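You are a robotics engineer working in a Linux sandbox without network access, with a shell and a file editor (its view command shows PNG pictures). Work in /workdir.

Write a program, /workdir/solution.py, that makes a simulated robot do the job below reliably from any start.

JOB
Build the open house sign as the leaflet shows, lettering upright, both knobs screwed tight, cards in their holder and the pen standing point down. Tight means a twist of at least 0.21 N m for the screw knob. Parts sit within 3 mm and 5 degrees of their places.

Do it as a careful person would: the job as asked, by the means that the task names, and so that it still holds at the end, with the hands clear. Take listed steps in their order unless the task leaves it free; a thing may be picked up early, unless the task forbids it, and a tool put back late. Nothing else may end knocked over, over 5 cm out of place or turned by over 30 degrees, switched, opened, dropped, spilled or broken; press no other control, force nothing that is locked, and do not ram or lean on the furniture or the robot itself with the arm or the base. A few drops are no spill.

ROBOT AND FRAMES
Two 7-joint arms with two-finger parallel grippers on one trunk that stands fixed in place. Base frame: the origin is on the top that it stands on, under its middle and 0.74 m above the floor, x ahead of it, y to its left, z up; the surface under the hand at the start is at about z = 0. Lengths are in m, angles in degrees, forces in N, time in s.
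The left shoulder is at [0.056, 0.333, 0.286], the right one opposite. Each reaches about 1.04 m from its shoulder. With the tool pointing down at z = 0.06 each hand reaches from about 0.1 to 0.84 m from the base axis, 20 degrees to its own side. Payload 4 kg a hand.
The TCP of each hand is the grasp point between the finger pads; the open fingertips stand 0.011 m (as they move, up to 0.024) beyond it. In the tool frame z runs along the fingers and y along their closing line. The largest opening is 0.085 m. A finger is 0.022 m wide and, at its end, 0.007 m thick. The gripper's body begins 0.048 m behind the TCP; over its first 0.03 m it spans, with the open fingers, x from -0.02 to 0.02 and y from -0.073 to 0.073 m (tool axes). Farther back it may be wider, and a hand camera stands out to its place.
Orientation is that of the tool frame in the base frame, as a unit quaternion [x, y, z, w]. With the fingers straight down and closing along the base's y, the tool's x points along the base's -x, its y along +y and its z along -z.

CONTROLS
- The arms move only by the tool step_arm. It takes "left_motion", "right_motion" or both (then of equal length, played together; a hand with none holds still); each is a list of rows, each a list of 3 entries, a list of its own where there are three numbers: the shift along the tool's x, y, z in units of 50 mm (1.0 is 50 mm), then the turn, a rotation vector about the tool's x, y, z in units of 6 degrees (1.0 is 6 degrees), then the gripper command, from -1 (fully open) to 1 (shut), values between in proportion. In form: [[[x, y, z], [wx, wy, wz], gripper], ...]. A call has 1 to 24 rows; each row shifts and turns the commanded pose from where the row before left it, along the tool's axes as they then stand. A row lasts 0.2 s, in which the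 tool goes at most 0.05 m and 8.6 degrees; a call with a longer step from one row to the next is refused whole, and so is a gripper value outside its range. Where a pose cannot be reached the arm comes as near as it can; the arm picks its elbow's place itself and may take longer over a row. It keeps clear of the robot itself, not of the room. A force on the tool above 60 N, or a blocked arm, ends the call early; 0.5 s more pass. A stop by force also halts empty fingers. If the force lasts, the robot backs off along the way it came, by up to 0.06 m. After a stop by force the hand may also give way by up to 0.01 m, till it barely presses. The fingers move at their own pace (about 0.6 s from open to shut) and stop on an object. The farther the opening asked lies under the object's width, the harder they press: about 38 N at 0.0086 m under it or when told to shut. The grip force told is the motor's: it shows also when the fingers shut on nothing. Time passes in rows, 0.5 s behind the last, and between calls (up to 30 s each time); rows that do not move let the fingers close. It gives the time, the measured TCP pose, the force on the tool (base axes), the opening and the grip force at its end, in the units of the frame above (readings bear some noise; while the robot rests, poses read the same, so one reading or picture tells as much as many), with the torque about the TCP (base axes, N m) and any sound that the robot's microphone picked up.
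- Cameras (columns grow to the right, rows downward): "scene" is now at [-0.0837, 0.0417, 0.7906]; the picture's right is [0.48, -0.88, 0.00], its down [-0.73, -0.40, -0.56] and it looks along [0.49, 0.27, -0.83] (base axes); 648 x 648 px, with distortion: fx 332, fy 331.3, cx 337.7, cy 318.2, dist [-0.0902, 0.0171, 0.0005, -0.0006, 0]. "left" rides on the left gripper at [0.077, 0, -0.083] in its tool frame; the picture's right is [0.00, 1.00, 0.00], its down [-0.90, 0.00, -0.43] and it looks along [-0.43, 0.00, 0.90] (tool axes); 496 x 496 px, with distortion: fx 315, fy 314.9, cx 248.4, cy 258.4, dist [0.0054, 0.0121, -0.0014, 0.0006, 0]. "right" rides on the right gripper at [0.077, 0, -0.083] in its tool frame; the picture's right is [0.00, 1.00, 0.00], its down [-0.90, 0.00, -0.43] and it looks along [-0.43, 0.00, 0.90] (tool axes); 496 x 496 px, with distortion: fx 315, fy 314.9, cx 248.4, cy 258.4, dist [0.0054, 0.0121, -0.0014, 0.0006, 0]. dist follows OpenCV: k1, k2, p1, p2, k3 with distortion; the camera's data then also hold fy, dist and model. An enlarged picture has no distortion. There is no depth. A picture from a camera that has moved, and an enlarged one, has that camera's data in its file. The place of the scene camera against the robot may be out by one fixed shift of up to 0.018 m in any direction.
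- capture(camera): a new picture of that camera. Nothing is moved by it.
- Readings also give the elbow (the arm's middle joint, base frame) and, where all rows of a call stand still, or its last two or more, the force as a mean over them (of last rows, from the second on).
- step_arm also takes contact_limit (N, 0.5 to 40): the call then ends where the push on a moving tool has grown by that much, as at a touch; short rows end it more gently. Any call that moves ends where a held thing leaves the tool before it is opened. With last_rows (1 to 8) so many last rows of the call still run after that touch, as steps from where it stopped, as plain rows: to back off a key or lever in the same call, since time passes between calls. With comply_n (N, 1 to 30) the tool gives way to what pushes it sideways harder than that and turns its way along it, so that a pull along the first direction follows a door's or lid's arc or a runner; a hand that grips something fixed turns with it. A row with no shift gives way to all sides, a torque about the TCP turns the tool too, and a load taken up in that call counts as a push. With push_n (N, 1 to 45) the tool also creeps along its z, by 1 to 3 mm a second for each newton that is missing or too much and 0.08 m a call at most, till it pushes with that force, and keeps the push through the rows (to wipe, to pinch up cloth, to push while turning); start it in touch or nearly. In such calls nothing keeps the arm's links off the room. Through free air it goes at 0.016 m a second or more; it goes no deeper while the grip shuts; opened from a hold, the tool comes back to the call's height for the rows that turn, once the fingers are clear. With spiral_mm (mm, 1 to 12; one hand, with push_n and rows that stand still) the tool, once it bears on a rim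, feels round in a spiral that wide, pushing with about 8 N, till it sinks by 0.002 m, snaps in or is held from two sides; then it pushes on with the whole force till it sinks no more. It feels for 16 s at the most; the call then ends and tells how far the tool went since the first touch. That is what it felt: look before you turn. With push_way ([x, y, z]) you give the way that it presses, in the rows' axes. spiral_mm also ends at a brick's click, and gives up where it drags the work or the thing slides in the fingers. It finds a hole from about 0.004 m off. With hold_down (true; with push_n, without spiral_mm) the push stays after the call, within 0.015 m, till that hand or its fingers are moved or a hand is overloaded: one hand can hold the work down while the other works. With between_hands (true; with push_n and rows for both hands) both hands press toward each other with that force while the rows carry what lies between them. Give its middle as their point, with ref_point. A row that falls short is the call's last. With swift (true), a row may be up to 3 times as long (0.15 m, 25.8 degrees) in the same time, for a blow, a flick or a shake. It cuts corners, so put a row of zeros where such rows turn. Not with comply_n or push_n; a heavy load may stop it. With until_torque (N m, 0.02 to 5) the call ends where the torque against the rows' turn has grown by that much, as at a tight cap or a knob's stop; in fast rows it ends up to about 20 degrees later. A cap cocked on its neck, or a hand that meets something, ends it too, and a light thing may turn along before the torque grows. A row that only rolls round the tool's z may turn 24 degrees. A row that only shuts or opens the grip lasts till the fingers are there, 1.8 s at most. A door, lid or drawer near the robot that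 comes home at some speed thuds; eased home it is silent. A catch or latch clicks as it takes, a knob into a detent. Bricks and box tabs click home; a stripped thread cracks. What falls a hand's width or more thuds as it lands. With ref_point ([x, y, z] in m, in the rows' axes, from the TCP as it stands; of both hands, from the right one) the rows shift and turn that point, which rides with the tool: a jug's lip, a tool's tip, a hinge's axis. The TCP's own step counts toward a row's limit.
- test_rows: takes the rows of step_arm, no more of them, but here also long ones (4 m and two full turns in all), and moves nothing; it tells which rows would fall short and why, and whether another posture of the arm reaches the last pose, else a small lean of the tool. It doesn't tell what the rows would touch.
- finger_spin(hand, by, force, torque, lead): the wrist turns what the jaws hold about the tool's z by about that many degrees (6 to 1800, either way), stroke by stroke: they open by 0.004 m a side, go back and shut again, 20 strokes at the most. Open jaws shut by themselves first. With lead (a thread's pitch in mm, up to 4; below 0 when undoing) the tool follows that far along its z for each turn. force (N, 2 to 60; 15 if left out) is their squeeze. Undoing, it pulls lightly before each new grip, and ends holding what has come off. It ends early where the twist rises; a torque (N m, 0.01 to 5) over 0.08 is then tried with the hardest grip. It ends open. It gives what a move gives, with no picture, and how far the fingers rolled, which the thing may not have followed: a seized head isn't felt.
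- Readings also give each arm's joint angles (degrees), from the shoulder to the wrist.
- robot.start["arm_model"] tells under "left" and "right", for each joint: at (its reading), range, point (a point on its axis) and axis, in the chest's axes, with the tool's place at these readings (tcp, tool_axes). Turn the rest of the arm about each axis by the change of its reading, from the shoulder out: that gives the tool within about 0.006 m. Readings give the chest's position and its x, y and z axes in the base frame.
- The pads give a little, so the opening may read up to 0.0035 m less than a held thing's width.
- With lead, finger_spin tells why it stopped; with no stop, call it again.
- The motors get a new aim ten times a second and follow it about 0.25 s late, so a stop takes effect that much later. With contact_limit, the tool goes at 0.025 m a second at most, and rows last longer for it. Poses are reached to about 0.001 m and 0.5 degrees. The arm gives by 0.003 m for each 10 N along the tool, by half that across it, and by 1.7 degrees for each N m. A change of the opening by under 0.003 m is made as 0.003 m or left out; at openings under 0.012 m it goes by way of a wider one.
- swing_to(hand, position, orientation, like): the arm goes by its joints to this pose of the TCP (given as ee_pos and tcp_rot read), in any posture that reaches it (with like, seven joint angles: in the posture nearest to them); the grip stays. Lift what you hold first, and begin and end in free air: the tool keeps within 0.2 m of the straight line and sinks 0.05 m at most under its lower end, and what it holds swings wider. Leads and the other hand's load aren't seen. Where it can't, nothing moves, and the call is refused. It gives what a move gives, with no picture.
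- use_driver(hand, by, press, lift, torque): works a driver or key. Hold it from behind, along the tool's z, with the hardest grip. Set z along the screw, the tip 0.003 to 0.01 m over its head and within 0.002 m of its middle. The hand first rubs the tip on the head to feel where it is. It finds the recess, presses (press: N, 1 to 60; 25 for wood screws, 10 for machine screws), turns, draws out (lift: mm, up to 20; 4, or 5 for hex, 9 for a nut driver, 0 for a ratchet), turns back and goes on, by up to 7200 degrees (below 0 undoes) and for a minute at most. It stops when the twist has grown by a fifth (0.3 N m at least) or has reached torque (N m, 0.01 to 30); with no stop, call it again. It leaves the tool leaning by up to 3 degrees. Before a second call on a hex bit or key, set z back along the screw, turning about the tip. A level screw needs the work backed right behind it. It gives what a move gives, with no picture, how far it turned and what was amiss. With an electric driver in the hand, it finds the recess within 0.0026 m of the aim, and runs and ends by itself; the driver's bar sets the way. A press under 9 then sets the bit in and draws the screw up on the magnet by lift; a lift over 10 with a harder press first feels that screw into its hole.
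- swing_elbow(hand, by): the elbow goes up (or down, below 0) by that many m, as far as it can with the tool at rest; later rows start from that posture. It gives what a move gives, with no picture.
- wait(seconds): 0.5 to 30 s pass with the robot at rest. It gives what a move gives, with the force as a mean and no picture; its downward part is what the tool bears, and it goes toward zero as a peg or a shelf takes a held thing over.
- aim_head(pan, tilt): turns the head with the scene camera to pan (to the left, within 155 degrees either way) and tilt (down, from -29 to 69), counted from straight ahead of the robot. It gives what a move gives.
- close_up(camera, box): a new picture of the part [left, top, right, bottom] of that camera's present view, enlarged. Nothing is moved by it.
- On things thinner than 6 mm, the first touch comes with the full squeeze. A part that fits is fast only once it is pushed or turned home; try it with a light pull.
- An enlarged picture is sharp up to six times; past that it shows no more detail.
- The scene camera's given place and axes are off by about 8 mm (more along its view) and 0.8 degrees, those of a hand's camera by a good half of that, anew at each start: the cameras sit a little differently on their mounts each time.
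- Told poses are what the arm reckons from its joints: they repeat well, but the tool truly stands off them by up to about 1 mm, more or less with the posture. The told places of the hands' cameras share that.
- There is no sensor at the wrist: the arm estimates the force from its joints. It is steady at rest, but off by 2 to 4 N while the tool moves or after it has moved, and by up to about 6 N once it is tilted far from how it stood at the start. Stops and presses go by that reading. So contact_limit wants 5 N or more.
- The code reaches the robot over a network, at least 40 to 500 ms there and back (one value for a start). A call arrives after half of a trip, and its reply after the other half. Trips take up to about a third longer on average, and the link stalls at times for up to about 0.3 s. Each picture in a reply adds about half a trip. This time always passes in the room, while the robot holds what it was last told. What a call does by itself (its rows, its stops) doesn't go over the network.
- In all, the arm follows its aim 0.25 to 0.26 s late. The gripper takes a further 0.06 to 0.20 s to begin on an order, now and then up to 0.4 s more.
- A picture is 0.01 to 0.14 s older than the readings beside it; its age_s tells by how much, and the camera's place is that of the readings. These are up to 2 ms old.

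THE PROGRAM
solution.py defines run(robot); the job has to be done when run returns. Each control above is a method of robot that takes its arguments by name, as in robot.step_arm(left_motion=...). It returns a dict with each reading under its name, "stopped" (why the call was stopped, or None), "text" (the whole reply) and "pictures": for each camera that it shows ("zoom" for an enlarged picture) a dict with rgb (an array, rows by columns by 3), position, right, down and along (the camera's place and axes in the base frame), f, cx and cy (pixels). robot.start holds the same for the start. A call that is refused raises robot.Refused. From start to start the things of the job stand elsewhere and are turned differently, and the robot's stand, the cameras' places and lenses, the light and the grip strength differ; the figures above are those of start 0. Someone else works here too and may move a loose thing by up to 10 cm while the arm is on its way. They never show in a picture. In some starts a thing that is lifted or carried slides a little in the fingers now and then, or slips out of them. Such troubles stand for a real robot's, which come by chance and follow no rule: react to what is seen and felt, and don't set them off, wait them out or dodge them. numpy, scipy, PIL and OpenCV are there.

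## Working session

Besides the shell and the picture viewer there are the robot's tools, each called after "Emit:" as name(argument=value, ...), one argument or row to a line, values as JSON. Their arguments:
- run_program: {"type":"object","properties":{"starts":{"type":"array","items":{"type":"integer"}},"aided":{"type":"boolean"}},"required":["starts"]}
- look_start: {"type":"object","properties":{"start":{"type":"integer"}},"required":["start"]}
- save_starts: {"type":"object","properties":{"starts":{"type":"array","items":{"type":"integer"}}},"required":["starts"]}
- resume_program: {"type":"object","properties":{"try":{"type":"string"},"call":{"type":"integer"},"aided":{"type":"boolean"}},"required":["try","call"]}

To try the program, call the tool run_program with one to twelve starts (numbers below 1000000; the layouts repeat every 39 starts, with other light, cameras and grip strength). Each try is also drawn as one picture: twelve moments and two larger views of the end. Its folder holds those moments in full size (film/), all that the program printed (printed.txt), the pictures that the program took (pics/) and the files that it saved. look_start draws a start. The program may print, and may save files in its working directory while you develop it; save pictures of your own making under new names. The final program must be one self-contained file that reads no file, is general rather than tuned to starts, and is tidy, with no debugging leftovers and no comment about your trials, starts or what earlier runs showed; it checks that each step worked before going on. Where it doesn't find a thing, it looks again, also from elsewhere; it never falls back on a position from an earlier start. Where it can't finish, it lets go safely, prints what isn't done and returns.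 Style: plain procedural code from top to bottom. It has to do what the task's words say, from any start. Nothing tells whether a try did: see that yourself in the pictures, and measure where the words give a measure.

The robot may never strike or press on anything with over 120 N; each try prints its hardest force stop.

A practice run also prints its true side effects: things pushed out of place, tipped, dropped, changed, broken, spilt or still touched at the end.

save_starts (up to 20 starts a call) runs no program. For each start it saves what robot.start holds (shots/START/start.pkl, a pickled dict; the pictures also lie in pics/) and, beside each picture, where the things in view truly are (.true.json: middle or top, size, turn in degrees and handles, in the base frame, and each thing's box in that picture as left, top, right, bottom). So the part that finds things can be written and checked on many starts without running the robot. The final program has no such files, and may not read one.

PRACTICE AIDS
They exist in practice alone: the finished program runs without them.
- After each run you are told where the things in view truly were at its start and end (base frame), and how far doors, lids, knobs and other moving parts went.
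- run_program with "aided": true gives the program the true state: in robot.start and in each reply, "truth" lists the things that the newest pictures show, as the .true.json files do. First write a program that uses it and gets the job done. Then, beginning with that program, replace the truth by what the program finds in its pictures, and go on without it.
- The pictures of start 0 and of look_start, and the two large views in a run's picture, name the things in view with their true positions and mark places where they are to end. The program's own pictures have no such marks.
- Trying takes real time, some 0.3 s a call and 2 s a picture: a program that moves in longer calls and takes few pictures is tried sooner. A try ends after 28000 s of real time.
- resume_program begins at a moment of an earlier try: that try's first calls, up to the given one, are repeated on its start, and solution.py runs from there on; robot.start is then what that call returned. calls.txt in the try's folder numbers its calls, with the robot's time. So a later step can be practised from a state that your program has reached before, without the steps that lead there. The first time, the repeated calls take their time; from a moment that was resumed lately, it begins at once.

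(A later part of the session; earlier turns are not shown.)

View /workdir/a.png

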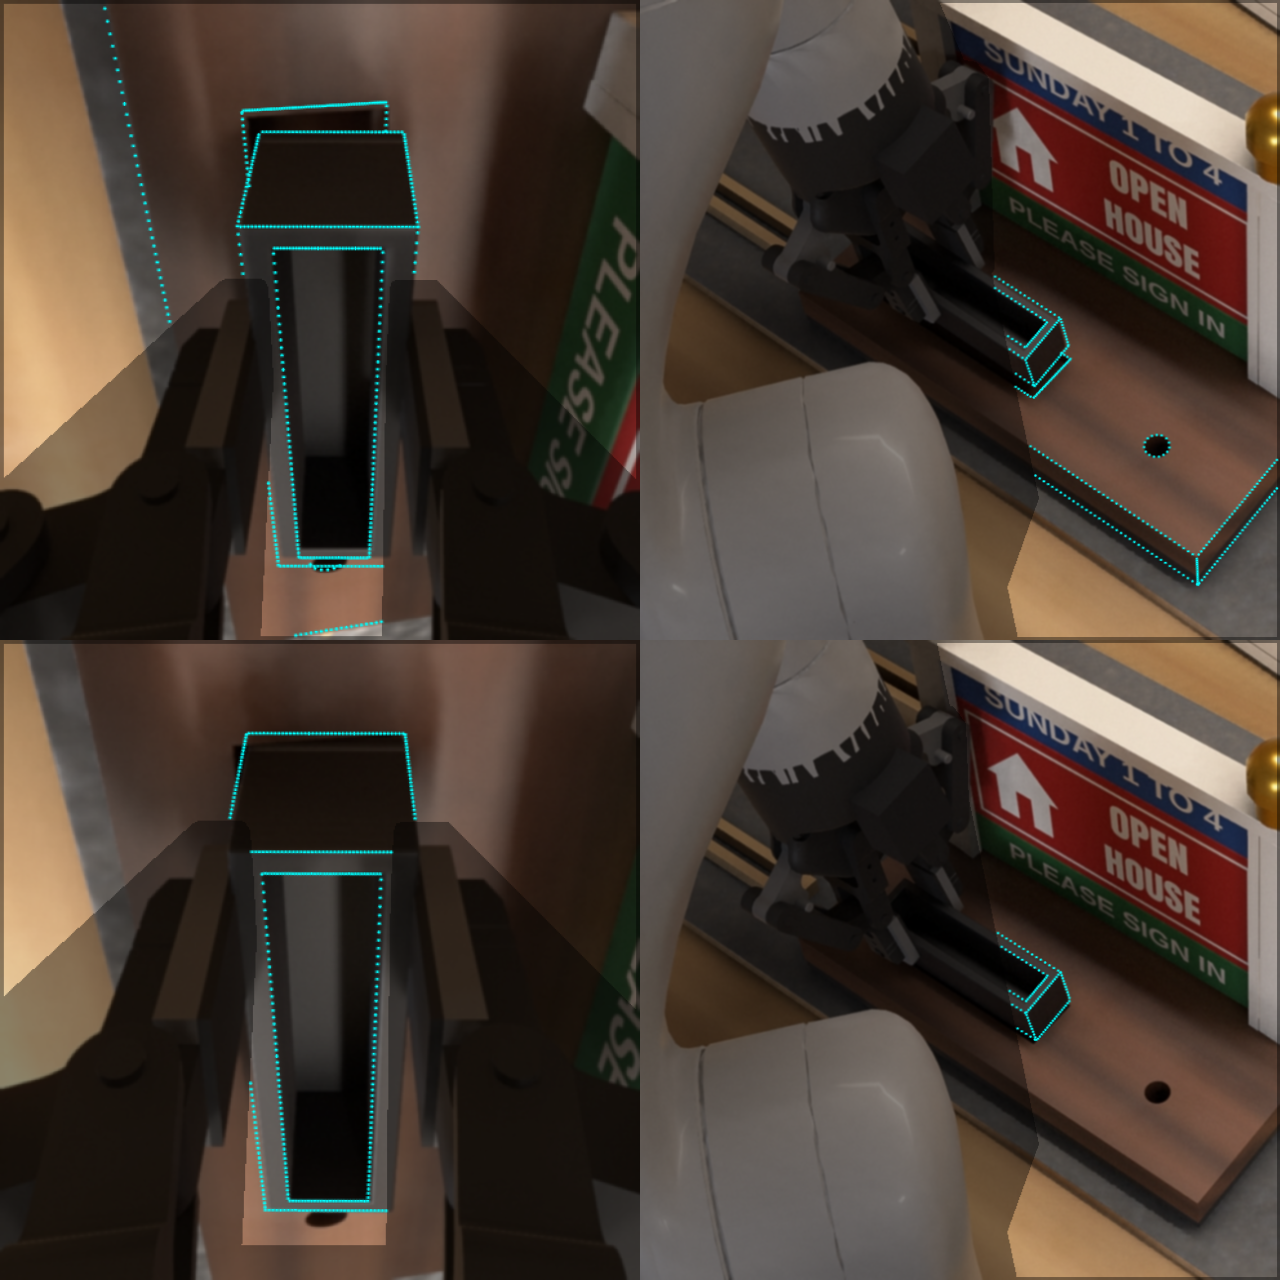

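```bash
cd /workdir && ls && wc -l src/*.py && cat src/h_plan.py
```

```text
a.png
a1.png
a2.png
a3.png
b.png
bs.py
bs.sh
bs2.py
bs3.py
bs4.py
build.sh
c.png
col.pkl
col1.py
col2.py
col3.py
d.png
d1.py
d2.py
dd.sh
dev.py
dev_guard.py
devreach.py
devsurvey.py
drops.txt
drops_027.txt
dry.py
e1.py
e2.py
ed.py
ev.py
fall.py
ink.py
ink2.py
lg
lint.py
lq
m1.py
m2.py
m3.py
m4.py
m5.py
m6.py
mont.py
o26.py
off.py
pics
pp.py
resume.txt
runs
sh.py
shots
sj.py
slips.py
sm.py
solution.py
src
src_021
src_023
src_024
src_026
src_027
src_028
start0
sv.py
t1.py
t10.py
t11.py
t12.py
t13.py
t2.py
t20.py
t21.py
t22.py
t23.py
t24.py
t3.py
t4.py
t5.py
t6.py
t7.py
t8.py
t9.py
tab.py
tr.py
v1.py
vs.py
why.py
why2.py
   161 src/a_geom.py
   119 src/b_fit.py
   105 src/c_arm.py
   232 src/d_parts.py
   176 src/e_move.py
   139 src/f_see.py
   399 src/g_find.py
   231 src/h_plan.py
   601 src/i_job.py
  2163 total

# ---------------------------------------------------------------- choosing grasps and places

PICK_PLAY, RELEASE_PLAY, REGRASP_COST = 0.013, 0.009, 8.0
PUSHES, PUSH_RUN = (0.025, 0.05, 0.08, 0.12, 0.16), 0.004


def make_place(pose, entry=0.0, hosts=(), aside=(0, 0, 0), cost=0.0, give=6.0, axial=False):
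    """A pose for a part.

    entry: how deep it sinks into its hosts; aside: a step out from under an overhang; give: how far it may lean
    as it goes in; axial: it is to be screwed on."""
    way = [0 * Z, (entry + (0.03 if axial else 0.014)) * Z]
    if any(aside):
        way[1:] = (entry + 0.008) * Z, (entry + 0.014) * Z + aside
    return dict(pose=pose, entry=entry, hosts=hosts, way=np.array(way), cost=cost, give=give, axial=axial, go=shifted)


def backed_off(tools, shift):
    """Poses of the tool moved by a shift whose rise is slanted so that it runs along the pads."""
    along = Z - tools[..., 2, 1:2] * tools[..., :3, 1]
    tools = tools.copy()
    tools[..., :3, 3] += shift + shift[2] * (along / along[..., 2:] - Z)
    return tools


def tool_costs(tools, widths, place, play, solids):
    """What it costs to have the hand at these poses, and to come and go there; infinite where it cannot be."""
    costs = 0.7 * (1 - tools[:, 2, 2] ** 2) / tools[:, 2, 2] ** 2 + 6 * tools[:, 2, 1] ** 2
    way = np.vstack([place['way'], place['way'][-1] + 0.1 * Z])
    for shift in way:
        costs += strain(place['go'](tools, shift)) * (1 if shift[2] == 0 else 0.3)
    gaps = np.where(costs < np.inf, 0.04, 0)
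    stops = [(way[0], 0)] + [(shift, play) for a, b in zip(way, way[1:])
                             for shift in np.linspace(a, b, 1 + int(np.ceil(norm(b - a) / 0.02)), endpoint=False)]
    for shift, wider in stops:
        live = gaps > 0.001
        if live.any():
            there = place['go'](tools[live], shift)
            gaps[live] = np.minimum(gaps[live], clearance(there, balls_at(widths[live] + wider), solids))
    return np.where(gaps > 0.001, costs + (np.maximum(0.008 - gaps, 0) / 0.0025) ** 2, np.inf)


def place_costs(name, place, play, grasps, widths):
    """The cost of each grasp with the part at the place, and the tool's pose for it."""
    twins = np.array(things[name]['kind']['twins'])
    tools = place['pose'] @ twins[:, None] @ grasps
    costs = np.full(tools.shape[:2], np.inf)
    fair = (tools[..., 2, 2] < (-0.96 if place['axial'] else -0.45)) & (np.abs(tools[..., 2, 1]) < (0.5 if len(twins) > 2 else 0.8))
    if fair.any():
        widths = np.broadcast_to(widths, fair.shape)[fair]
        costs[fair] = tool_costs(tools[fair], widths, place, play, obstacles(name))
        costs[fair] += norm(tools[fair][:, :3, 0] - hand['aim'][:3, 0]) * 0.4
    if place['axial']:
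        costs += 50 * (1 + tools[..., 2, 2]) + 400 * norm(grasps[:, :2, 3])
    best = np.argmin(costs, 0)
    return costs.min(0) + place['cost'], tools[best, np.arange(len(grasps))]


def free_spots(name, attitude, count=6):
    """Level spots on or by the mat with room for a hand and a part that is turned so, away from where the sign is built."""
    half = things[name]['kind']['hull'][0][1]
    length, radius = (half.max(), norm(np.sort(half)[:2]) + 0.01) if half.max() > 0.06 else (0, norm(half))
    arms = np.outer(steps(-length, length, 0.02), attitude[:3, np.argmax(half)])
    spots = grid(steps(-0.26, 0.26, 0.01), steps(-0.46, 0.46, 0.01)) + things['mat']['pose'][:2, 3]
    within = over('mat', spots[:, None] + arms[:, :2])
    spots = spots[(within.min(1) > radius + 0.005) | (np.abs(within.max(1) + radius + 0.015) < 0.01)]
    stands = np.tile(np.eye(4), (len(spots), 1, 1))
    stands[:, :3, 3] = np.c_[spots, floor_at(spots)]
    solids = [(S, half) for S, half in obstacles(name) if S[2, 3] + half[2] > MAT_TOP + 0.001]
    solids.append(solid([-0.065, -0.125, 0], [0.065, 0.125, 0.2], things['base']['pose']))
    balls = np.vstack([np.c_[arms + 0.015 * Z, np.full(len(arms), radius + 0.005)], [0, 0, 0.145, 0.06]])
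    merit = np.minimum(clearance(stands, balls, solids, -1), 0.02) + 0.01 * (floor_at(spots) > 0)
    merit -= 0.05 * abs(norm(spots - SHOULDER[:2]) - 0.45)
    chosen = []
    while len(chosen) < count and merit.max() > -0.5:
        chosen.append(spots[np.argmax(merit)])
        merit[norm(spots - chosen[-1]) < 0.08] = -1
    return chosen


def resting_places(name, rests):
    kind, places = things[name]['kind'], []
    for rest in rests:
        for yaw in np.arange(0, 360 / len(kind['twins']) if rest[2, 2] > 0.99 else 360, 30.0):
            for at in free_spots(name, turn(Z, yaw) @ rest):
                cost = 2.0 * (over('mat', at) < 0) + 3 * norm(at - things[name]['pose'][:2, 3])
                places.append(make_place(resting(kind, rest, at[None], np.array([yaw]))[0], cost=cost))
    return places


def whence(name, goals):
    """The place from which a part is to be taken."""
    thing = things[name]
    near = min(goals, key=lambda goal: norm(goal['pose'][:3, 3] - thing['pose'][:3, 3]))
    if near['hosts'] and norm(near['pose'][:2, 3] - thing['pose'][:2, 3]) < 0.015:
        sunk = max(near['pose'][2, 3] + near['entry'] - thing['pose'][2, 3], 0)
        return dict(make_place(thing['pose'], sunk, aside=(near['way'][-1] - near['way'][1]) * [1, 1, 0]), go=backed_off)
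    return dict(make_place(thing['pose'], 0.03), go=backed_off)


def goal_costs(name, goals):
    """The places to which a part may go next, with the cost of each grasp for each; and room for the last grasp chosen."""
    kind = things[name]['kind']
    return dict(places=list(goals), grasp=[],
                costs=[place_costs(name, goal, RELEASE_PLAY, kind['grasps'], kind['widths'])[0] for goal in goals])


def add_rests(name, onward):
    """Adds places to put the part down on its way, with what it costs to get from them to a goal."""
    kind = things[name]['kind']
    rests = things[name]['homes'] + resting_places(name, kind['rests'])
    if not rests:
        return
    at_rest = np.array([place_costs(name, rest, PICK_PLAY, kind['grasps'], kind['widths'])[0] for rest in rests])
    best = np.min(onward['costs'], 0)
    for _ in range(3):
        by_rest = at_rest + (at_rest + kind['costs'] + best).min(1, keepdims=True) + REGRASP_COST
        best = np.minimum(best, by_rest.min(0))
    onward['places'] += rests
    onward['costs'] += list(by_rest)


def plan_move(name, goals, onward):
    """Chooses a grasp and where to put the part: at a goal, or at a rest from which the goal is in reach.

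    onward keeps what has been worked out about the goals and rests from call to call. Where there is no room for
    a square grip, the part is gripped askew, and the fingers turn it as they close."""
    thing, kind = things[name], things[name]['kind']
    grasps = kind['grasps'], kind['widths']
    for skew, tip, wider, farthest in kind['skews']:
        start, openings = whence(name, goals), np.minimum(kind['widths'] + PICK_PLAY + wider, WIDEST)
        askew = turn(Z, skew) @ turn(unit(np.cross(Z, thing['pose'][:3, 2])), tip)
        start['pose'] = about(middle_of(name), askew) @ thing['pose']
        costs, tools = place_costs(name, start, PICK_PLAY + wider, *grasps)
        costs += np.where(kind['asides'] < farthest, kind['costs'] + thing['doubts'], np.inf)
        costs[clearance(tools, balls_at(openings), placed(thing['pose'], kind['cores']), -1) < 0.0015] = np.inf
        if np.min(costs + onward['costs']) > 3 * REGRASP_COST and len(onward['places']) == len(goals):
            add_rests(name, onward)
        totals = costs + onward['costs']
        totals[:, onward['grasp']] -= 4
        place, grasp = np.unravel_index(np.argmin(totals), totals.shape)
        if totals[place, grasp] < np.inf:
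            onward['grasp'] = thing['grasp'] = [grasp]
            return dict(tool=tools[grasp], width=kind['widths'][grasp], opening=openings[grasp],
                        askew=wider > 0, start=start, place=onward['places'][place], cost=totals[place, grasp])
    raise NoGrip('there is no way to grip the ' + name)


def place_for_load(places):
    """The best of the places for the part as it sits in the hand, with its pose there; None if none will do."""
    name, within = hand['load']
    width = np.array([grip_width()])
    options = [place_costs(name, place, RELEASE_PLAY, inv(within)[None], width) + (place,) for place in places]
    cost, tool, place = min(options, key=lambda option: option[0][0], default=([np.inf], None, None))
    return dict(place, pose=tool[0] @ within) if cost[0] < np.inf else None


def leaning_place(place):
    """The part's pose at the place, leaning within its give if the hand needs that; None if that is not enough."""
    name, within = hand['load']
    width = np.array([grip_width()] * 5)
    leans = np.array([0, 0.5, -0.5, 1, -1]) * place['give']
    poses = np.array([about(place['pose'][:3, 3], turn(hand['aim'][:3, 1], lean)) @ place['pose'] for lean in leans])
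    costs = tool_costs(poses @ inv(within), width, place, RELEASE_PLAY, obstacles(name))
    costs += 8 * (leans / place['give']) ** 2
    return poses[np.argmin(costs)] if costs.min() < np.inf else None


def settled(name, pose):
    """How a part would lie after being pushed to a pose."""
    kind = things[name]['kind']
    up = max(np.vstack([pose[:3, :3].T, -pose[:3, :3].T]), key=lambda axis: axis[2])
    if not kind['lumps']:
        pose = about(apply(pose, kind['middle']), turn(unit(np.cross(up, Z)), angle(up, Z))) @ pose
    level = resting(kind, frame(R=pose[:3, :3]), apply(pose, kind['middle'])[None, :2], np.zeros(1))[0]
    prop = None if kind['lumps'] else propped(name, level, 0.005)
    return level if prop is None else prop


def pushing_way(name, way, far):
    """The tool's first and last pose as the shut fingers push a part by its rear; None if there is no room for that."""
    thing, fingers = things[name], balls_at(0)
    middle, body = middle_of(name), placed(thing['pose'], thing['kind']['cores'])
    line = middle[:2] - np.outer(steps(0, 0.13, 0.001), way[:2])
    tops = heights(line, body)
    rear = np.flatnonzero(tops).max()
    top, floors = tops[:rear + 1][-4:].max(), floor_at(line[rear] + np.outer(steps(-0.03, far, 0.005), way[:2]))
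    floor = floors[floors < top].max(initial=0)
    tools = []
    for z in (floor + 0.002, max(top - 0.007, floor + 0.002)):
        for lean, yaw in grid([0, 20, -20, 35, -35], [0, 90, 180, 270]):
            attitude = turn(Z, heading(way)) @ turn(Y, lean) @ turn(Z, yaw) @ DOWN
            tips = apply(attitude, fingers[fingers[:, 3] == 0, :3])
            front = tips[np.argmax(tips @ way)]
            if z + front[2] - tips[:, 2].min() < top - 0.0025:
                tools.append(shifted(attitude, np.r_[line[rear], z - tips[:, 2].min()] - (front @ way + PUSH_RUN) * way))
    if not tools:
        return None
    tools, shut, stroke = np.array(tools), np.zeros(len(tools)), (far + PUSH_RUN) * way
    costs = tool_costs(tools, shut, make_place(np.eye(4)), 0, obstacles(name) + body)
    costs += tool_costs(tools, shut, dict(make_place(np.eye(4)), way=np.array([0 * Z, stroke])), 0, obstacles(name))
    return (tools[np.argmin(costs)], shifted(tools[np.argmin(costs)], stroke)) if costs.min() < np.inf else None


def plan_push(name, goals):
    """Chooses a push after which a lying part can be gripped; failing that, one that takes it toward a free spot.

    Gives the tool's first and last pose, and the part's pose afterwards."""
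    thing, kind, solids, onward = things[name], things[name]['kind'], obstacles(name), goal_costs(name, goals)
    add_rests(name, onward)
    box, half = placed(thing['pose'], [kind['outline']])[0]
    skin = apply(box, skeleton([(np.eye(4), half)], 0.006)) + 0.003 * Z
    spots = np.array([*free_spots(name, thing['pose'], 12), things['mat']['pose'][:2, 3] + [0, 0.46]])
    veers, options = [0, 4, -4, 8, -8], []
    for side, far in grid(range(0, 360, 30 if kind['lumps'] else 90), PUSHES if np.ptp(skin[:, 2]) < 0.07 else []):
        for veer in veers:
            turned = about(box[:3, 3], turn(Z, veer))
            way = apply(turn(Z, heading(box[:3, np.argmax(half)]) + side + veer), X)
            swept = apply(turned, skin) + np.outer(steps(0, far, 0.005), way)[:, None]
            caught = any(buried(swept, [each]).mean(1).max() > buried(skin, [each]).mean() + 0.01 for each in solids)
            ends = not caught and pushing_way(name, way, far)
            if ends:
                start = dict(make_place(settled(name, shifted(turned @ thing['pose'], far * way)), 0.03), go=backed_off)
                picks = place_costs(name, start, PICK_PLAY + 0.01, kind['grasps'], kind['widths'])[0] + kind['costs']
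                remote = norm(spots - (box[:3, 3] + far * way)[:2]).min()
                options.append((min(np.min(picks + onward['costs']) + 60 * far, 200 + remote), *ends, start['pose']))
                break
    if not options:
        raise NoGrip('there is no way to grip the ' + name)
    return min(options, key=lambda option: option[0])[1:]
```

```bash
cd /workdir && cat src/i_job.py
```

```text
# ---------------------------------------------------------------- looking closely

LOOSE = ('first knob', 'second knob', 'holder', 'cards')


def camera_over(spot, height, yaw):
    """The tool's pose with the camera looking straight down at a spot."""
    return frame([*spot[:2], height]) @ turn(Z, yaw) @ DOWN @ turn(Z, 90) @ inv(MOUNT)


def view_of(target, distance, yaw, slant=0):
    """An easy, clear pose of the tool from which the camera looks at a point, turned and slanted about as asked."""
    options = grid(steps(-180, 165, 15), steps(-40, 40, 10))
    overhead = camera_over(target + 0.12 * distance * X, target[2] + distance, 0)
    tools = np.array([about(target, turn(Z, a) @ turn(Y, b)) @ overhead for a, b in options])
    costs = strain(tools) + (wrap(options[:, 0] - yaw) / 30) ** 2 + ((options[:, 1] - slant) / 15) ** 2
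    costs += 20 * hidden(target + 0.015 * Z, (tools @ MOUNT)[:, :3, 3], obstacles())
    costs[clearance(tools, carried_balls(), obstacles()) < 0.025] = np.inf
    if costs.min() == np.inf:
        raise Trouble('there is no place to look from')
    return tools[np.argmin(costs)]


def look_from(tool, points=None):
    travel(tool)
    settle()
    return look('left', points)


def look_around(round_number):
    """Pictures of the whole work area in front of the left arm; each round from other places."""
    turn_by, radius = [(0, 0.36), (20, 0.3), (-20, 0.42)][round_number % 3]
    views = []
    for bearing, yaw in ((-50, 90), (3, 180), (50, -90)):
        spot = SHOULDER + apply(turn(Z, bearing + turn_by), (radius + 0.04 * (bearing != 3)) * X)
        views.append(look_from(camera_over(spot, 0.55, yaw + turn_by)))
    return views


def calibrate_hand_camera():
    """Finds the mat, the base and the camera's true place on the hand. Gives the pictures of the whole work area."""
    for round_number in range(3):
        lenses['left'] = dict(error=np.eye(4), doubt=0.005, tint=None)
        things['mat']['pose'] = things['base']['pose'] = None
        views = look_around(round_number)
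        if not spot('mat', views, SHOULDER + 0.3 * X, 0.3):
            continue
        lenses['left']['tint'] = mat_tint(views)
        by_tint = [dict(view, image=view['tint'][..., :2].copy(), faint=0.1) for view in views]
        calibrate('left', by_tint, ['mat'], 0.007, 0.03, 0.007)
        if (spot('base', views, things['mat']['pose'][:3, 3], 0.35)
                and calibrate('left', views, ['mat', 'base'], 0.003, 0.005, 0.003) > 0.6):
            return views
    raise Trouble('the mat and the base were not found')


def calibrate_head_camera():
    """Finds the head camera's true place from the mat and the base, with the arm out of its way.

    Gives its picture of the whole work area, and closer ones of the mat's thirds."""
    thirds = [apply(things['mat']['pose'], grid([-0.14, 0.14], [y - 0.12, y + 0.12], [0, 0.1])) for y in (-0.24, 0, 0.24)]
    for bearing in (90, 70, 50):
        lenses['scene'] = dict(error=np.eye(4), doubt=0.015, tint=None)
        travel(camera_over(SHOULDER + apply(turn(Z, bearing), 0.42 * X), 0.55, bearing - 140))
        settle()
        views = [look('scene', body_points('mat'), 0.12)] + [look('scene', points, 0.03) for points in thirds]
        lenses['scene']['tint'] = mat_tint(views[:1])
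        calibrate_from_afar(views[2])
        if calibrate('scene', views, ['mat', 'base'], 0.015, 0.008, 0) > 0.4:
            lenses['scene']['doubt'] = 0.002
            return views
    raise Trouble('the head camera does not show the base')


def survey():
    """Finds the mat, the base, the cameras' true places, the parts and whatever else stands about."""
    far = calibrate_hand_camera()
    whole, *thirds = calibrate_head_camera()
    for name in list(things)[2:]:
        spot(name, far + [whole], things['mat']['pose'][:3, 3], 0.5)
        note_rack(name)
    near = [look_from(view_of(things['base']['pose'][:3, 3], 0.25, yaw, slant), body_points('base'))
            for yaw, slant in ((-90, -10), (180, -30), (90, 0))]
    calibrate('left', near + far, ['base'], 0.006, 0.016, 0.003)
    either_way = lookalikes(things['base']['kind'], things['base']['pose'])
    things['base']['pose'] = best_fit('base', either_way, near, [0.003, 0.003, 0, 0, 0, 1], 0.004)['pose']
    for sigma, reach in ((0.005, 0.008), (0.002, 0.004)):
        calibrate('left', near + far, ['base'], sigma, reach, 0.003)
    calibrate('left', near + far, ['mat', 'base'], 0.002, 0.001, 0.002)
    lenses['left']['doubt'] = 0.0015
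    standing = ['base'] + [name for name in things if things[name]['rack']]
    for sigma, reach in ((0.008, 0.006), (0.004, 0.002)):
        calibrate('scene', near + far + thirds, standing, sigma, reach, 0.003)
    for name in list(things)[:1:-1]:
        if things[name]['pose'] is None or name in LOOSE:
            locate(name)
    clutter[:] = find_clutter(far)


def note_rack(name):
    """A part that stands upright and was never moved stands in its rack, if its kind has one."""
    thing = things[name]
    if thing['kind']['rack'] and not thing['moved'] and thing['pose'] is not None and thing['pose'][2, 2] > 0.9999:
        if len(thing['kind']['bare']) and thing['pose'][:3, 0] @ things['base']['pose'][:3, 0] < 0:
            thing['pose'] = thing['pose'] @ turn(Z, 180)
        thing['rack'] = placed(thing['pose'], thing['kind']['rack'])
        sunk = max(S[2, 3] + half[2] for S, half in thing['rack']) - body_points(name)[:, 2].min()
        thing['homes'] = [make_place(thing['pose'] @ stand, sunk, give=3) for stand in thing['kind']['stands']]


def look_at(name, distance, aside):
    """Goes to where the camera has a good view of a thing, as far as its place is known."""
    at = middle_of(name)
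    travel(view_of(at, distance + norm(things[name]['kind']['outline'][1]), heading(at - SHOULDER) + 180 + aside, -25))


def measure(name):
    """Measures a thing from two sides; once more if it lies well off where the camera was aimed. Tells if it was seen."""
    thing = things[name]
    for _ in range(2):
        aimed, thing['sure'] = middle_of(name), False
        side = 40 * np.sign(wrap(heading(hand['aim'][:3, 0]) - heading(aimed - SHOULDER)))
        look_at(name, 0.22, side)
        settle()
        first = look('left', body_points(name), 0.04)
        look_at(name, 0.22, -side)
        if not inspect(name, [first]) or norm(middle_of(name) - aimed) < 0.03:
            break
    return thing['sure']


def locate(name):
    """Measures a thing. If it is not where it was thought to be, looks round there, then everywhere."""
    thing, shunned = things[name], []
    move([raised(hand['aim'], 0.1)], pace=0.03)
    for attempt in range(6):
        if thing['pose'] is not None:
            if measure(name):
                return
            at = middle_of(name)
            shunned = [solid(at - 0.03, at + 0.03)] * (attempt in (2, 4))
        if attempt == 0 and thing['pose'] is not None:
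            look_at(name, 0.4, 0)
            spot(name, both_views(at[None], 0.25), at, 0.2)
        elif attempt < 5:
            views = look_around(attempt) + [look('scene', body_points('mat'), 0.12)]
            spot(name, views, things['mat']['pose'][:3, 3], 0.55, shunned)
    raise NotFound('the %s was not found' % name)


def both_views(points, margin):
    settle()
    return [look(camera, points, margin) for camera in ('left', 'scene')]


def convincing(found):
    return found['share'] > 0.5 and found['share'] + found['paint'] > 0.85


def inspect(name, earlier=()):
    """Measures a thing with both cameras from where the hand is now. Tells whether it was seen."""
    thing = things[name]
    views = [*earlier, *both_views(body_points(name), 0.012 if thing['sure'] else 0.04)]
    loose = thing['moved'] or not thing['rack'] or thing['pose'][2, 2] < 0.9999
    found = judge(name, [thing['pose']], views, loose)
    if not thing['sure'] or found['share'] < 0.7 or not convincing(found):
        loose = loose or not convincing(found)
        other = judge(name, candidates(name, views, loose), views, loose)
        found = other if other['score'] > found['score'] + 0.06 * thing['sure'] else found
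    if loose and 0.35 < found['share'] < 0.7:
        other = judge(name, lookalikes(thing['kind'], found['pose']), views, loose)
        found = other if other['score'] > found['score'] + 0.03 else found
    thing['sure'] = convincing(found)
    if thing['sure']:
        thing['pose'] = found['pose']
        note_rack(name)
    return thing['sure']


def confirm(name):
    """Checks with the hand's camera that a thing is still where it was measured, and trims that place."""
    thing = things[name]
    settle()
    found = fit_thing(name, thing['pose'], [look('left', body_points(name))], [0.001, 0.001, 0, 0, 0, 1], 0.003)
    thing['sure'] = convincing(found)
    if thing['sure']:
        thing['pose'] = found['pose']
    return thing['sure']


def measure_load(hosts=()):
    """Measures how the part sits in the fingers. Gives the shift and turn by which its hosts look to be off."""
    name, within = hand['load']
    thing = things[name]
    thing['pose'] = hand['aim'] @ within
    views = both_views(np.vstack([body_points(name), body_points(name) - 0.03 * Z * bool(hosts)]), 0.015)
    check_load()
    tool, sigma = views[0]['told'] @ inv(MOUNT), [0.002, 0.0004, 0.002, 0.4, 2, 0.4]
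    thing['pose'] = tool @ within
    found = fit_thing(name, thing['pose'], views, sigma, 0.003, tool, hosts)
    if found['share'] < 0.7:
        pads, pitch = tool @ frame(0.012 * Z), min(np.degrees(0.004 / thing['kind']['outline'][1].max()), 10)
        thing['pose'] = tool @ thing['gripped']
        for slips in (grid([-0.006, 0, 0.006], [0], [0, 0.006, 0.012, 0.018], [0], [-20, -10, 0, 10, 20], [0]),
                      grid([-0.003, 0, 0.003], [0], [-0.003, 0, 0.003], [0], [-pitch, 0, pitch], [0])):
            guesses = [pads @ nudge(slip) @ inv(pads) @ thing['pose'] for slip in slips]
            thing['pose'] = best_fit(name, guesses, views, sigma, 0.004, tool)['pose']
        other = fit_thing(name, thing['pose'], views, sigma, 0.002, tool, hosts)
        found = other if other['score'] > found['score'] + 0.08 else found
    if hosts:
        slides = [found['pose'] @ frame(slide) for slide in thing['kind']['slides'] if 0 < norm(slide) < 0.013]
        other = fit_thing(name, best_fit(name, slides, views, sigma, 0.002, tool)['pose'], views, sigma, 0.002, tool, hosts)
        found = other if other['score'] > found['score'] + 0.04 and other['found'] > found['found'] else found
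    if found['share'] > 0.4:
        hand['load'] = name, inv(tool) @ found['pose']
    thing['pose'] = tool @ hand['load'][1]
    if found['amiss'] > 0.7:
        raise Trouble('the %s is not where it was' % ' or the '.join(hosts))
    if not hosts:
        return np.eye(4)
    spots = np.array([things[host]['pose'][:3, 3] for host in hosts])
    lines = [each[-1] - each[0] for each in (spots, spots + found['shifts'])]
    return shifted(about(spots.mean(0), turn(Z, heading(lines[1]) - heading(lines[0]))), found['shifts'].mean(0))


# ---------------------------------------------------------------- taking and placing

TWIST, PITCH = 0.29, 1.25  # N m, mm
KNOB_GRIP = 0.033
WIDTH_DOUBT = 0.0035
FEELS = 0.0012 * np.array([0 * X, 0 * X, X, -X, Y, -Y, X + Y, -X - Y, X - Y, Y - X, 2 * X, -2 * X])


def still_held():
    return grip_width() > 0.4 * things[hand['load'][0]]['width']


def check_load():
    if not still_held():
        raise Trouble('the %s has slipped out of the fingers' % hand['load'][0])


def hover_over(name, tool, width):
    """The tool's pose raised until the fingers are well above a part."""
    lowest = apply(tool, balls_at(width)[:, :3])[:, 2].min()
    return shifted(tool, Z * (body_points(name)[:, 2].max() + 0.028 - lowest))


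def approach(name, goals):
    """Goes over a part and measures it from there. Gives the plan for gripping it."""
    onward, seen = goal_costs(name, goals), False
    for attempt in range(6):
        plan = plan_move(name, goals, onward)
        clear = backed_off(plan['tool'], plan['start']['way'][-1])
        hover = backed_off(clear, max(hover_over(name, clear, plan['width'])[2, 3] - clear[2, 3], 0) * Z)
        off = offset(inv(hand['aim']) @ hover)
        hand['opening'] = plan['opening']
        if seen and norm(off[:3]) < 0.025 and norm(off[3:]) < 16:
            move([hover])
            return plan
        travel(hover)
        before = middle_of(name)
        change = norm(middle_of(name) - before) if confirm(name) or inspect(name) else np.inf
        if change < 0.0015 and attempt > 1:
            return plan
        seen = change < 0.005
        if not seen:
            locate(name)
    raise Trouble('the %s could not be measured' % name)


def take(name, goals):
    """Grips a part and lifts it. Gives the place where it is to go."""
    thing, plan = things[name], approach(name, goals)
    way = [backed_off(plan['tool'], shift) for shift in plan['start']['way']]
    hand['way out'] = way[1:]
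    move(way[:0:-1])
    follow(way[:1], contact_limit=10)
    if norm(hand['aim'][:3, 3] - plan['tool'][:3, 3]) > 0.002:
        raise Trouble('the fingers met something on the way to the ' + name)
    thing.update(width=plan['width'], moved=True, gripped=inv(plan['tool']) @ plan['start']['pose'])
    if not -WIDTH_DOUBT < set_opening(0) - plan['width'] < WIDTH_DOUBT + 0.008 * plan['askew']:
        set_opening(plan['opening'])
        raise Trouble('the %s is not rightly between the fingers' % name)
    hand['load'] = name, thing['gripped']
    move(way[1:], pace=0.015)
    hand['way out'] = []
    return plan['place']


def push_clear(name, goals):
    """Pushes a part that the fingers cannot get round to where it has more room."""
    thing, (first, last, after) = things[name], plan_push(name, goals)
    hand['opening'] = 0
    travel(hover_over(name, first, 0))
    thing.update(moved=True, sure=False, pushes=thing['pushes'] + 1)
    hand['way out'] = [hand['aim']]
    move([first], contact_limit=8)
    hand['way out'] = []
    if not follow([last], contact_limit=12):
        thing['pose'] = after
    back = shifted(hand['aim'], 0.004 * unit((first - last)[:3, 3]))
    move([back, shifted(back, 0.06 * Z)], pace=0.02)


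def holding_at(pose):
    return pose @ inv(hand['load'][1])


def lower_into(place, seat, feel):
    """Lines the part up just over its seat, aside by feel (in the tool's axes), and lowers it.

    Gives how far short of the seat it stopped; the whole entry if one of its ends was held back."""
    entry, seat = place['entry'], shifted(seat, hand['aim'][:3, :3] @ feel * [1, 1, 0])
    above = holding_at(shifted(seat, (entry + 0.004) * Z))
    height = max(hand['aim'][2, 3], above[2, 3] + 0.002)
    move([raised(hand['aim'], height), raised(above, height), above], pace=0.01)
    settle()
    seat = shifted(seat, np.clip(above[:3, 3] - tool_pose()[:3, 3], -0.002, 0.002) * [1, 1, 0])
    before = hand['load'][1]
    for left in [entry - 0.036, -0.003] if entry > 0.04 else [-0.003]:
        stopped = follow([shifted(seat, left * Z) @ inv(before)], contact_limit=7)
        check_load()
        if len(place['hosts']) > 1 or place['hosts'] and norm((seat - holding_at(seat))[:2, 3]) > 0.025:
            measure_load()
            if norm(offset(inv(before) @ hand['load'][1])[3:]) > 2.5:
                return entry
        if stopped:
            break
    return (tool_pose() @ before)[2, 3] - seat[2, 3]


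def start_on_thread(name, place, seat):
    """Feels the top of the stud, seeks the spot where the knob sinks below that, and gives it a first twist."""
    top = lower_into(place, seat, 0.0045 * Y)
    if abs(top - place['entry']) > 0.004 or not any(lower_into(place, seat, feel) < top - 0.0011 for feel in FEELS):
        raise Trouble('the %s does not catch its stud' % name)
    follow([about(apply(hand['aim'], hand['load'][1][:3, 3]), turn(Z, -20)) @ hand['aim']], push_n=5)
    hand['aim'] = tool_pose()


def lower_by_touch():
    lowest = apply(hand['aim'], balls_at(grip_width())[:, :3])[:, 2].min()
    follow([shifted(hand['aim'], -lowest * Z)], contact_limit=6)


def put(name, place):
    """Carries the part to a place, lines it up and lowers it until it is seated, or has started on its thread."""
    way, entry = place['way'], place['entry']
    travel(holding_at(shifted(place['pose'], way[-1] + 0.015 * Z * (not entry))))
    hand['way out'] = [holding_at(shifted(place['pose'], shift)) for shift in way[1:]]
    if len(way) > 2:
        move(hand['way out'][:1], pace=0.015)
    for feel, share in zip(FEELS, steps(0.3, 0.6, 0.06)):
        correction, seat = measure_load(place['hosts']), leaning_place(place)
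        if seat is None:
            if entry:
                raise Trouble('the %s has slid too far in the fingers' % name)
            return lower_by_touch()
        if place['axial']:
            return start_on_thread(name, place, correction @ seat)
        if lower_into(place, correction @ seat, feel) < np.clip(share * entry, 0.0022, 0.006) or not entry:
            return
        move([raised(hand['aim'], holding_at(shifted(seat, way[1]))[2, 3])], pace=0.015)
    raise Trouble('the %s does not go in' % name)


def release():
    name, within = hand['load']
    things[name].update(pose=tool_pose() @ within, sure=True)
    set_opening(max(things[name]['width'], grip_width()) + RELEASE_PLAY)
    hand['load'] = None


def withdraw(name, way=(0 * Z,)):
    """Takes the open fingers off a part, along a place's way."""
    path = [shifted(hand['aim'], shift) for shift in way]
    top = hover_over(name, path[-1], things[name]['width'])[2, 3]
    hand['way out'] = path + [raised(path[-1], top)]
    move(hand['way out'], pace=0.02)
    hand['way out'] = []


def set_down(name):
    """Puts the held part back in its rack, or on a free spot."""
    thing = things[name]
    place = place_for_load(thing['homes']) or place_for_load(resting_places(name, thing['kind']['rests']))
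    if place is None:
        raise Trouble('the %s cannot be put down as it is held' % name)
    put(name, place)
    release()
    withdraw(name, place['way'])
    inspect(name)


def on_stud(name, goals):
    pose = things[name]['pose']
    offs = [pose[:3, 3] - goal['pose'][:3, 3] for goal in goals if goal['axial']]
    return pose[2, 2] > 0.98 and any(norm(off[:2]) < 0.004 and -0.003 < off[2] < 0.0115 for off in offs)


def screw_tight(name):
    """Grips a knob that stands on its stud from straight above, and turns it until it holds the twist twice running."""
    thing = things[name]
    tools = frame(thing['pose'][:3, 3] + KNOB_GRIP * Z) @ turn(Z, heading(hand['aim'][:3, 0])) @ np.array(ALL_ROUND) @ DOWN
    tool = tools[np.argmin(strain(tools) + norm(tools[:, :3, 0] - hand['aim'][:3, 0]))]
    hand['opening'] = thing['width'] + PICK_PLAY
    if norm(tool[:3, 3] - hand['aim'][:3, 3]) > 0.02:
        travel(hover_over(name, tool, thing['width']))
    hand['way out'] = [hover_over(name, tool, thing['width'])]
    if follow([tool], contact_limit=10):
        raise Trouble('the fingers met something on the way to the ' + name)
    reached = False
    for _ in range(8):
        spun = hand['robot'].finger_spin(hand='left', by=90 if reached else 1800, force=15, torque=TWIST, lead=PITCH)
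        hand['readings'] = spun
        sunk, hand['aim'] = hand['aim'][2, 3] - tool_pose()[2, 3], tool_pose()
        thing['pose'][2, 3] = hand['aim'][2, 3] - KNOB_GRIP
        before, reached = reached, 'torque asked' in (spun['stopped'] or '')
        if before and reached:
            thing['tight'] = True
            return
        if spun['fingers rolled'] > 600 and sunk < 0.0008:
            break
    raise Trouble('the %s does not get tight' % name)


def in_place(name, goals):
    """Whether a part sits at one of the goals, and is tight if it is screwed on."""
    thing, kind, pose = things[name], things[name]['kind'], things[name]['pose']
    for goal in (goal for goal in goals if not goal['cost']):
        for twin in kind['twins']:
            there = goal['pose'] @ twin
            turned = angle(pose[:3, 2], there[:3, 2]) if kind['twins'] is ALL_ROUND else norm(offset(inv(there) @ pose)[3:])
            if norm(apply(pose, kind['middle']) - apply(there, kind['middle'])) < 0.0028 and turned < 4.5:
                return thing['tight'] or not goal['axial']
    return False


def recover(name):
    """After a trouble: notes a part that is lost or a grasp that failed, and gets the hand back out into free air."""
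    settle()
    hand['aim'] = tool_pose()
    thing, grasps = things[name], things[name]['kind']['grasps']
    if hand['load'] and not still_held():
        thing['pose'] = hand['aim'] @ hand['load'][1]
        thing['pose'][2, 3] -= body_points(name)[:, 2].min() - MAT_TOP
        hand['load'], thing['lost'] = None, True
    elif thing['grasp']:
        thing['doubts'] += 3.0 * (norm((grasps - grasps[thing['grasp']]).reshape(-1, 16)) < 0.3)
    thing.update(sure=False, grasp=[])
    ahead = [pose for pose in hand['way out'] if pose[2, 3] > hand['aim'][2, 3]]
    hand['way out'] = []
    if ahead:
        follow([raised(hand['aim'], ahead[0][2, 3])] + ahead[1:], pace=0.015, contact_limit=15)


def find_sign_again():
    """Looks whether the base is still where it was; if not, finds it anew, with all that is built on it."""
    before = things['base']['pose']
    look_at('base', 0.26, 0)
    views = both_views(body_points('base'), 0.06)
    if fit_thing('base', before, views, [0.0005, 0.0005, 0, 0, 0, 0.2], 0.001)['share'] > 0.55:
        return
    if not spot('base', views, before[:3, 3], 0.12) or calibrate('left', views[:1], ['base'], 0, 0.003, 0.003) < 0.55:
        things['base']['pose'] = before
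    for thing in things.values():
        if thing['done']:
            thing['pose'] = things['base']['pose'] @ inv(before) @ thing['pose']


def check_placed(name):
    """Looks at a part that has just been put down; at a standing post from the side where its groove should be."""
    pose = things[name]['pose']
    if things[name]['kind']['groove'] and pose[2, 2] > 0.9:
        travel(view_of(apply(pose, 0.11 * Z), 0.22, heading(pose[:3, 1]) + 180, -30))
    inspect(name)


def advance(name, goals):
    """Takes a part one step toward its goals: out of a corner, to a rest, to a goal, or down its stud."""
    if not on_stud(name, goals):
        try:
            place = take(name, goals)
        except NoGrip:
            if things[name]['pushes'] == 4:
                raise
            return push_clear(name, goals)
        put(name, place_for_load([place]) or place)
        release()
        if not place['axial']:
            withdraw(name, place['way'])
            return check_placed(name)
    screw_tight(name)
    withdraw(name)
    check_placed(name)


def bring(name, goals_of, done):
    """Brings a part to one of its goals, by way of rests if need be, until it is seen to be done."""
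    last_trouble = None
    for _ in range(12):
        try:
            if hand['load']:
                set_down(name)
                find_sign_again()
            if not things[name]['sure']:
                locate(name)
            goals = things[name]['goals'] = goals_of(name)
            if done(name, goals):
                return
            advance(name, goals)
        except Trouble as trouble:
            recover(name)
            if type(trouble) is type(last_trouble) is not Trouble:
                raise
            print('%s; trying again' % trouble)
            last_trouble = trouble
    raise Trouble('the %s is not in its place' % name)


def give_up():
    """Puts down whatever the hand still holds: properly if it can, else straight down until it touches."""
    name = hand['load'][0]
    try:
        set_down(name)
    except Trouble:
        recover(name)
    if hand['load']:
        lower_by_touch()
        release()


# ---------------------------------------------------------------- the job

ORDER = ['first post', 'second post', 'green strip', 'red panel', 'blue strip', 'rail',
         'first knob', 'second knob', 'holder', 'cards', 'pen']


def goals_for(name):
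    """Where a part belongs, going by the parts that are already in the sign."""
    base = things['base']['pose']
    posts = ('first post', 'second post')
    if name in posts:
        seats = [base @ frame([POST_X, -POST_Y, 0]), base @ frame([POST_X, POST_Y, 0]) @ turn(Z, 180)]
        other = things[posts[name == posts[0]]]['pose']
        return [make_place(seat, 0.018, ['base'], give=2) for seat in seats if norm(seat[:3, 3] - other[:3, 3]) > 0.02]
    tops = [apply(things[post]['pose'], POST_HEIGHT * Z) for post in posts]
    if name.endswith('knob'):
        other = things['second knob' if name == 'first knob' else 'first knob']['pose']
        return [make_place(frame([*top[:2], base[2, 3] + POST_HEIGHT + 0.01]), 0.009, [post], give=2, axial=True)
                for post, top in zip(posts, tops) if norm(top - other[:3, 3]) > 0.03]
    if name == 'pen':
        return [make_place(base @ frame(PEN_HOLE), 0.018, ['base'], give=2)]
    if name in ('holder', 'cards'):
        seat, aside = base @ frame(RECESS), -0.02 * base[:3, 0]
        if name == 'holder':
            leaning = seat @ frame([0.0005, 0, 0.0018]) @ turn(Y, -8)
            return [make_place(pose, 0.007, ['base'], aside, cost, 3) for pose, cost in ((seat, 0), (leaning, 0.5))]
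        seat = frame([*apply(things['holder']['pose'], 0.028 * Z)[:2], seat[2, 3] + 0.004], base[:3, :3])
        return [make_place(seat @ turn(Y, -lean), 0.024, ['holder'], aside, 0.2 * lean ** 2, 3) for lean in (0, 2.5, 5)]
    height = {'green strip': 0, 'red panel': 0.03, 'blue strip': 0.116, 'rail': POST_HEIGHT}[name]
    line = (tops[1] - tops[0]) * np.sign((tops[1] - tops[0]) @ base[:3, 1])
    seat = frame([*np.mean(tops, 0)[:2], base[2, 3] + height]) @ turn(Z, heading(line) - 90)
    return [make_place(seat, STUD_TOP - height, posts, give=1.2 if name == 'red panel' else 2.5)]


def stand_knobs_up():
    """Stands the knobs on their feet while there is still room to get at them from the side."""
    for name in ('first knob', 'second knob'):
        try:
            bring(name, lambda knob: resting_places(knob, UPRIGHT), lambda knob, _: things[knob]['pose'][2, 2] > 0.98)
        except NoGrip:
            print('The %s is left lying until there is more room.' % name)


def build():
    for name in ORDER:
        if not things[name]['done']:
            bring(name, goals_for, in_place)
            things[name]['done'] = True


def run(robot):
    hand.update(robot=robot, readings=robot.start, opening=WIDEST, load=None)
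    hand['aim'], hand['way out'] = tool_pose(), []
    for name, kind in make_kit().items():
        things[name] = dict(kind=kind, pose=None, rack=[], homes=[], goals=[], grasp=[], doubts=0.0, pushes=0,
                            sure=False, moved=False, lost=False, tight=False, done=False)
    try:
        park_right_arm()
        move([raised(hand['aim'], 0.42)])
        survey()
        stand_knobs_up()
        build()
    except Trouble as trouble:
        print('Stopped: %s. Not in place: %s.' % (trouble, ', '.join(name for name in ORDER if not things[name]['done'])))
    if hand['load']:
        give_up()
    follow([lifted(hand['aim'], 0.38)], contact_limit=20)
```

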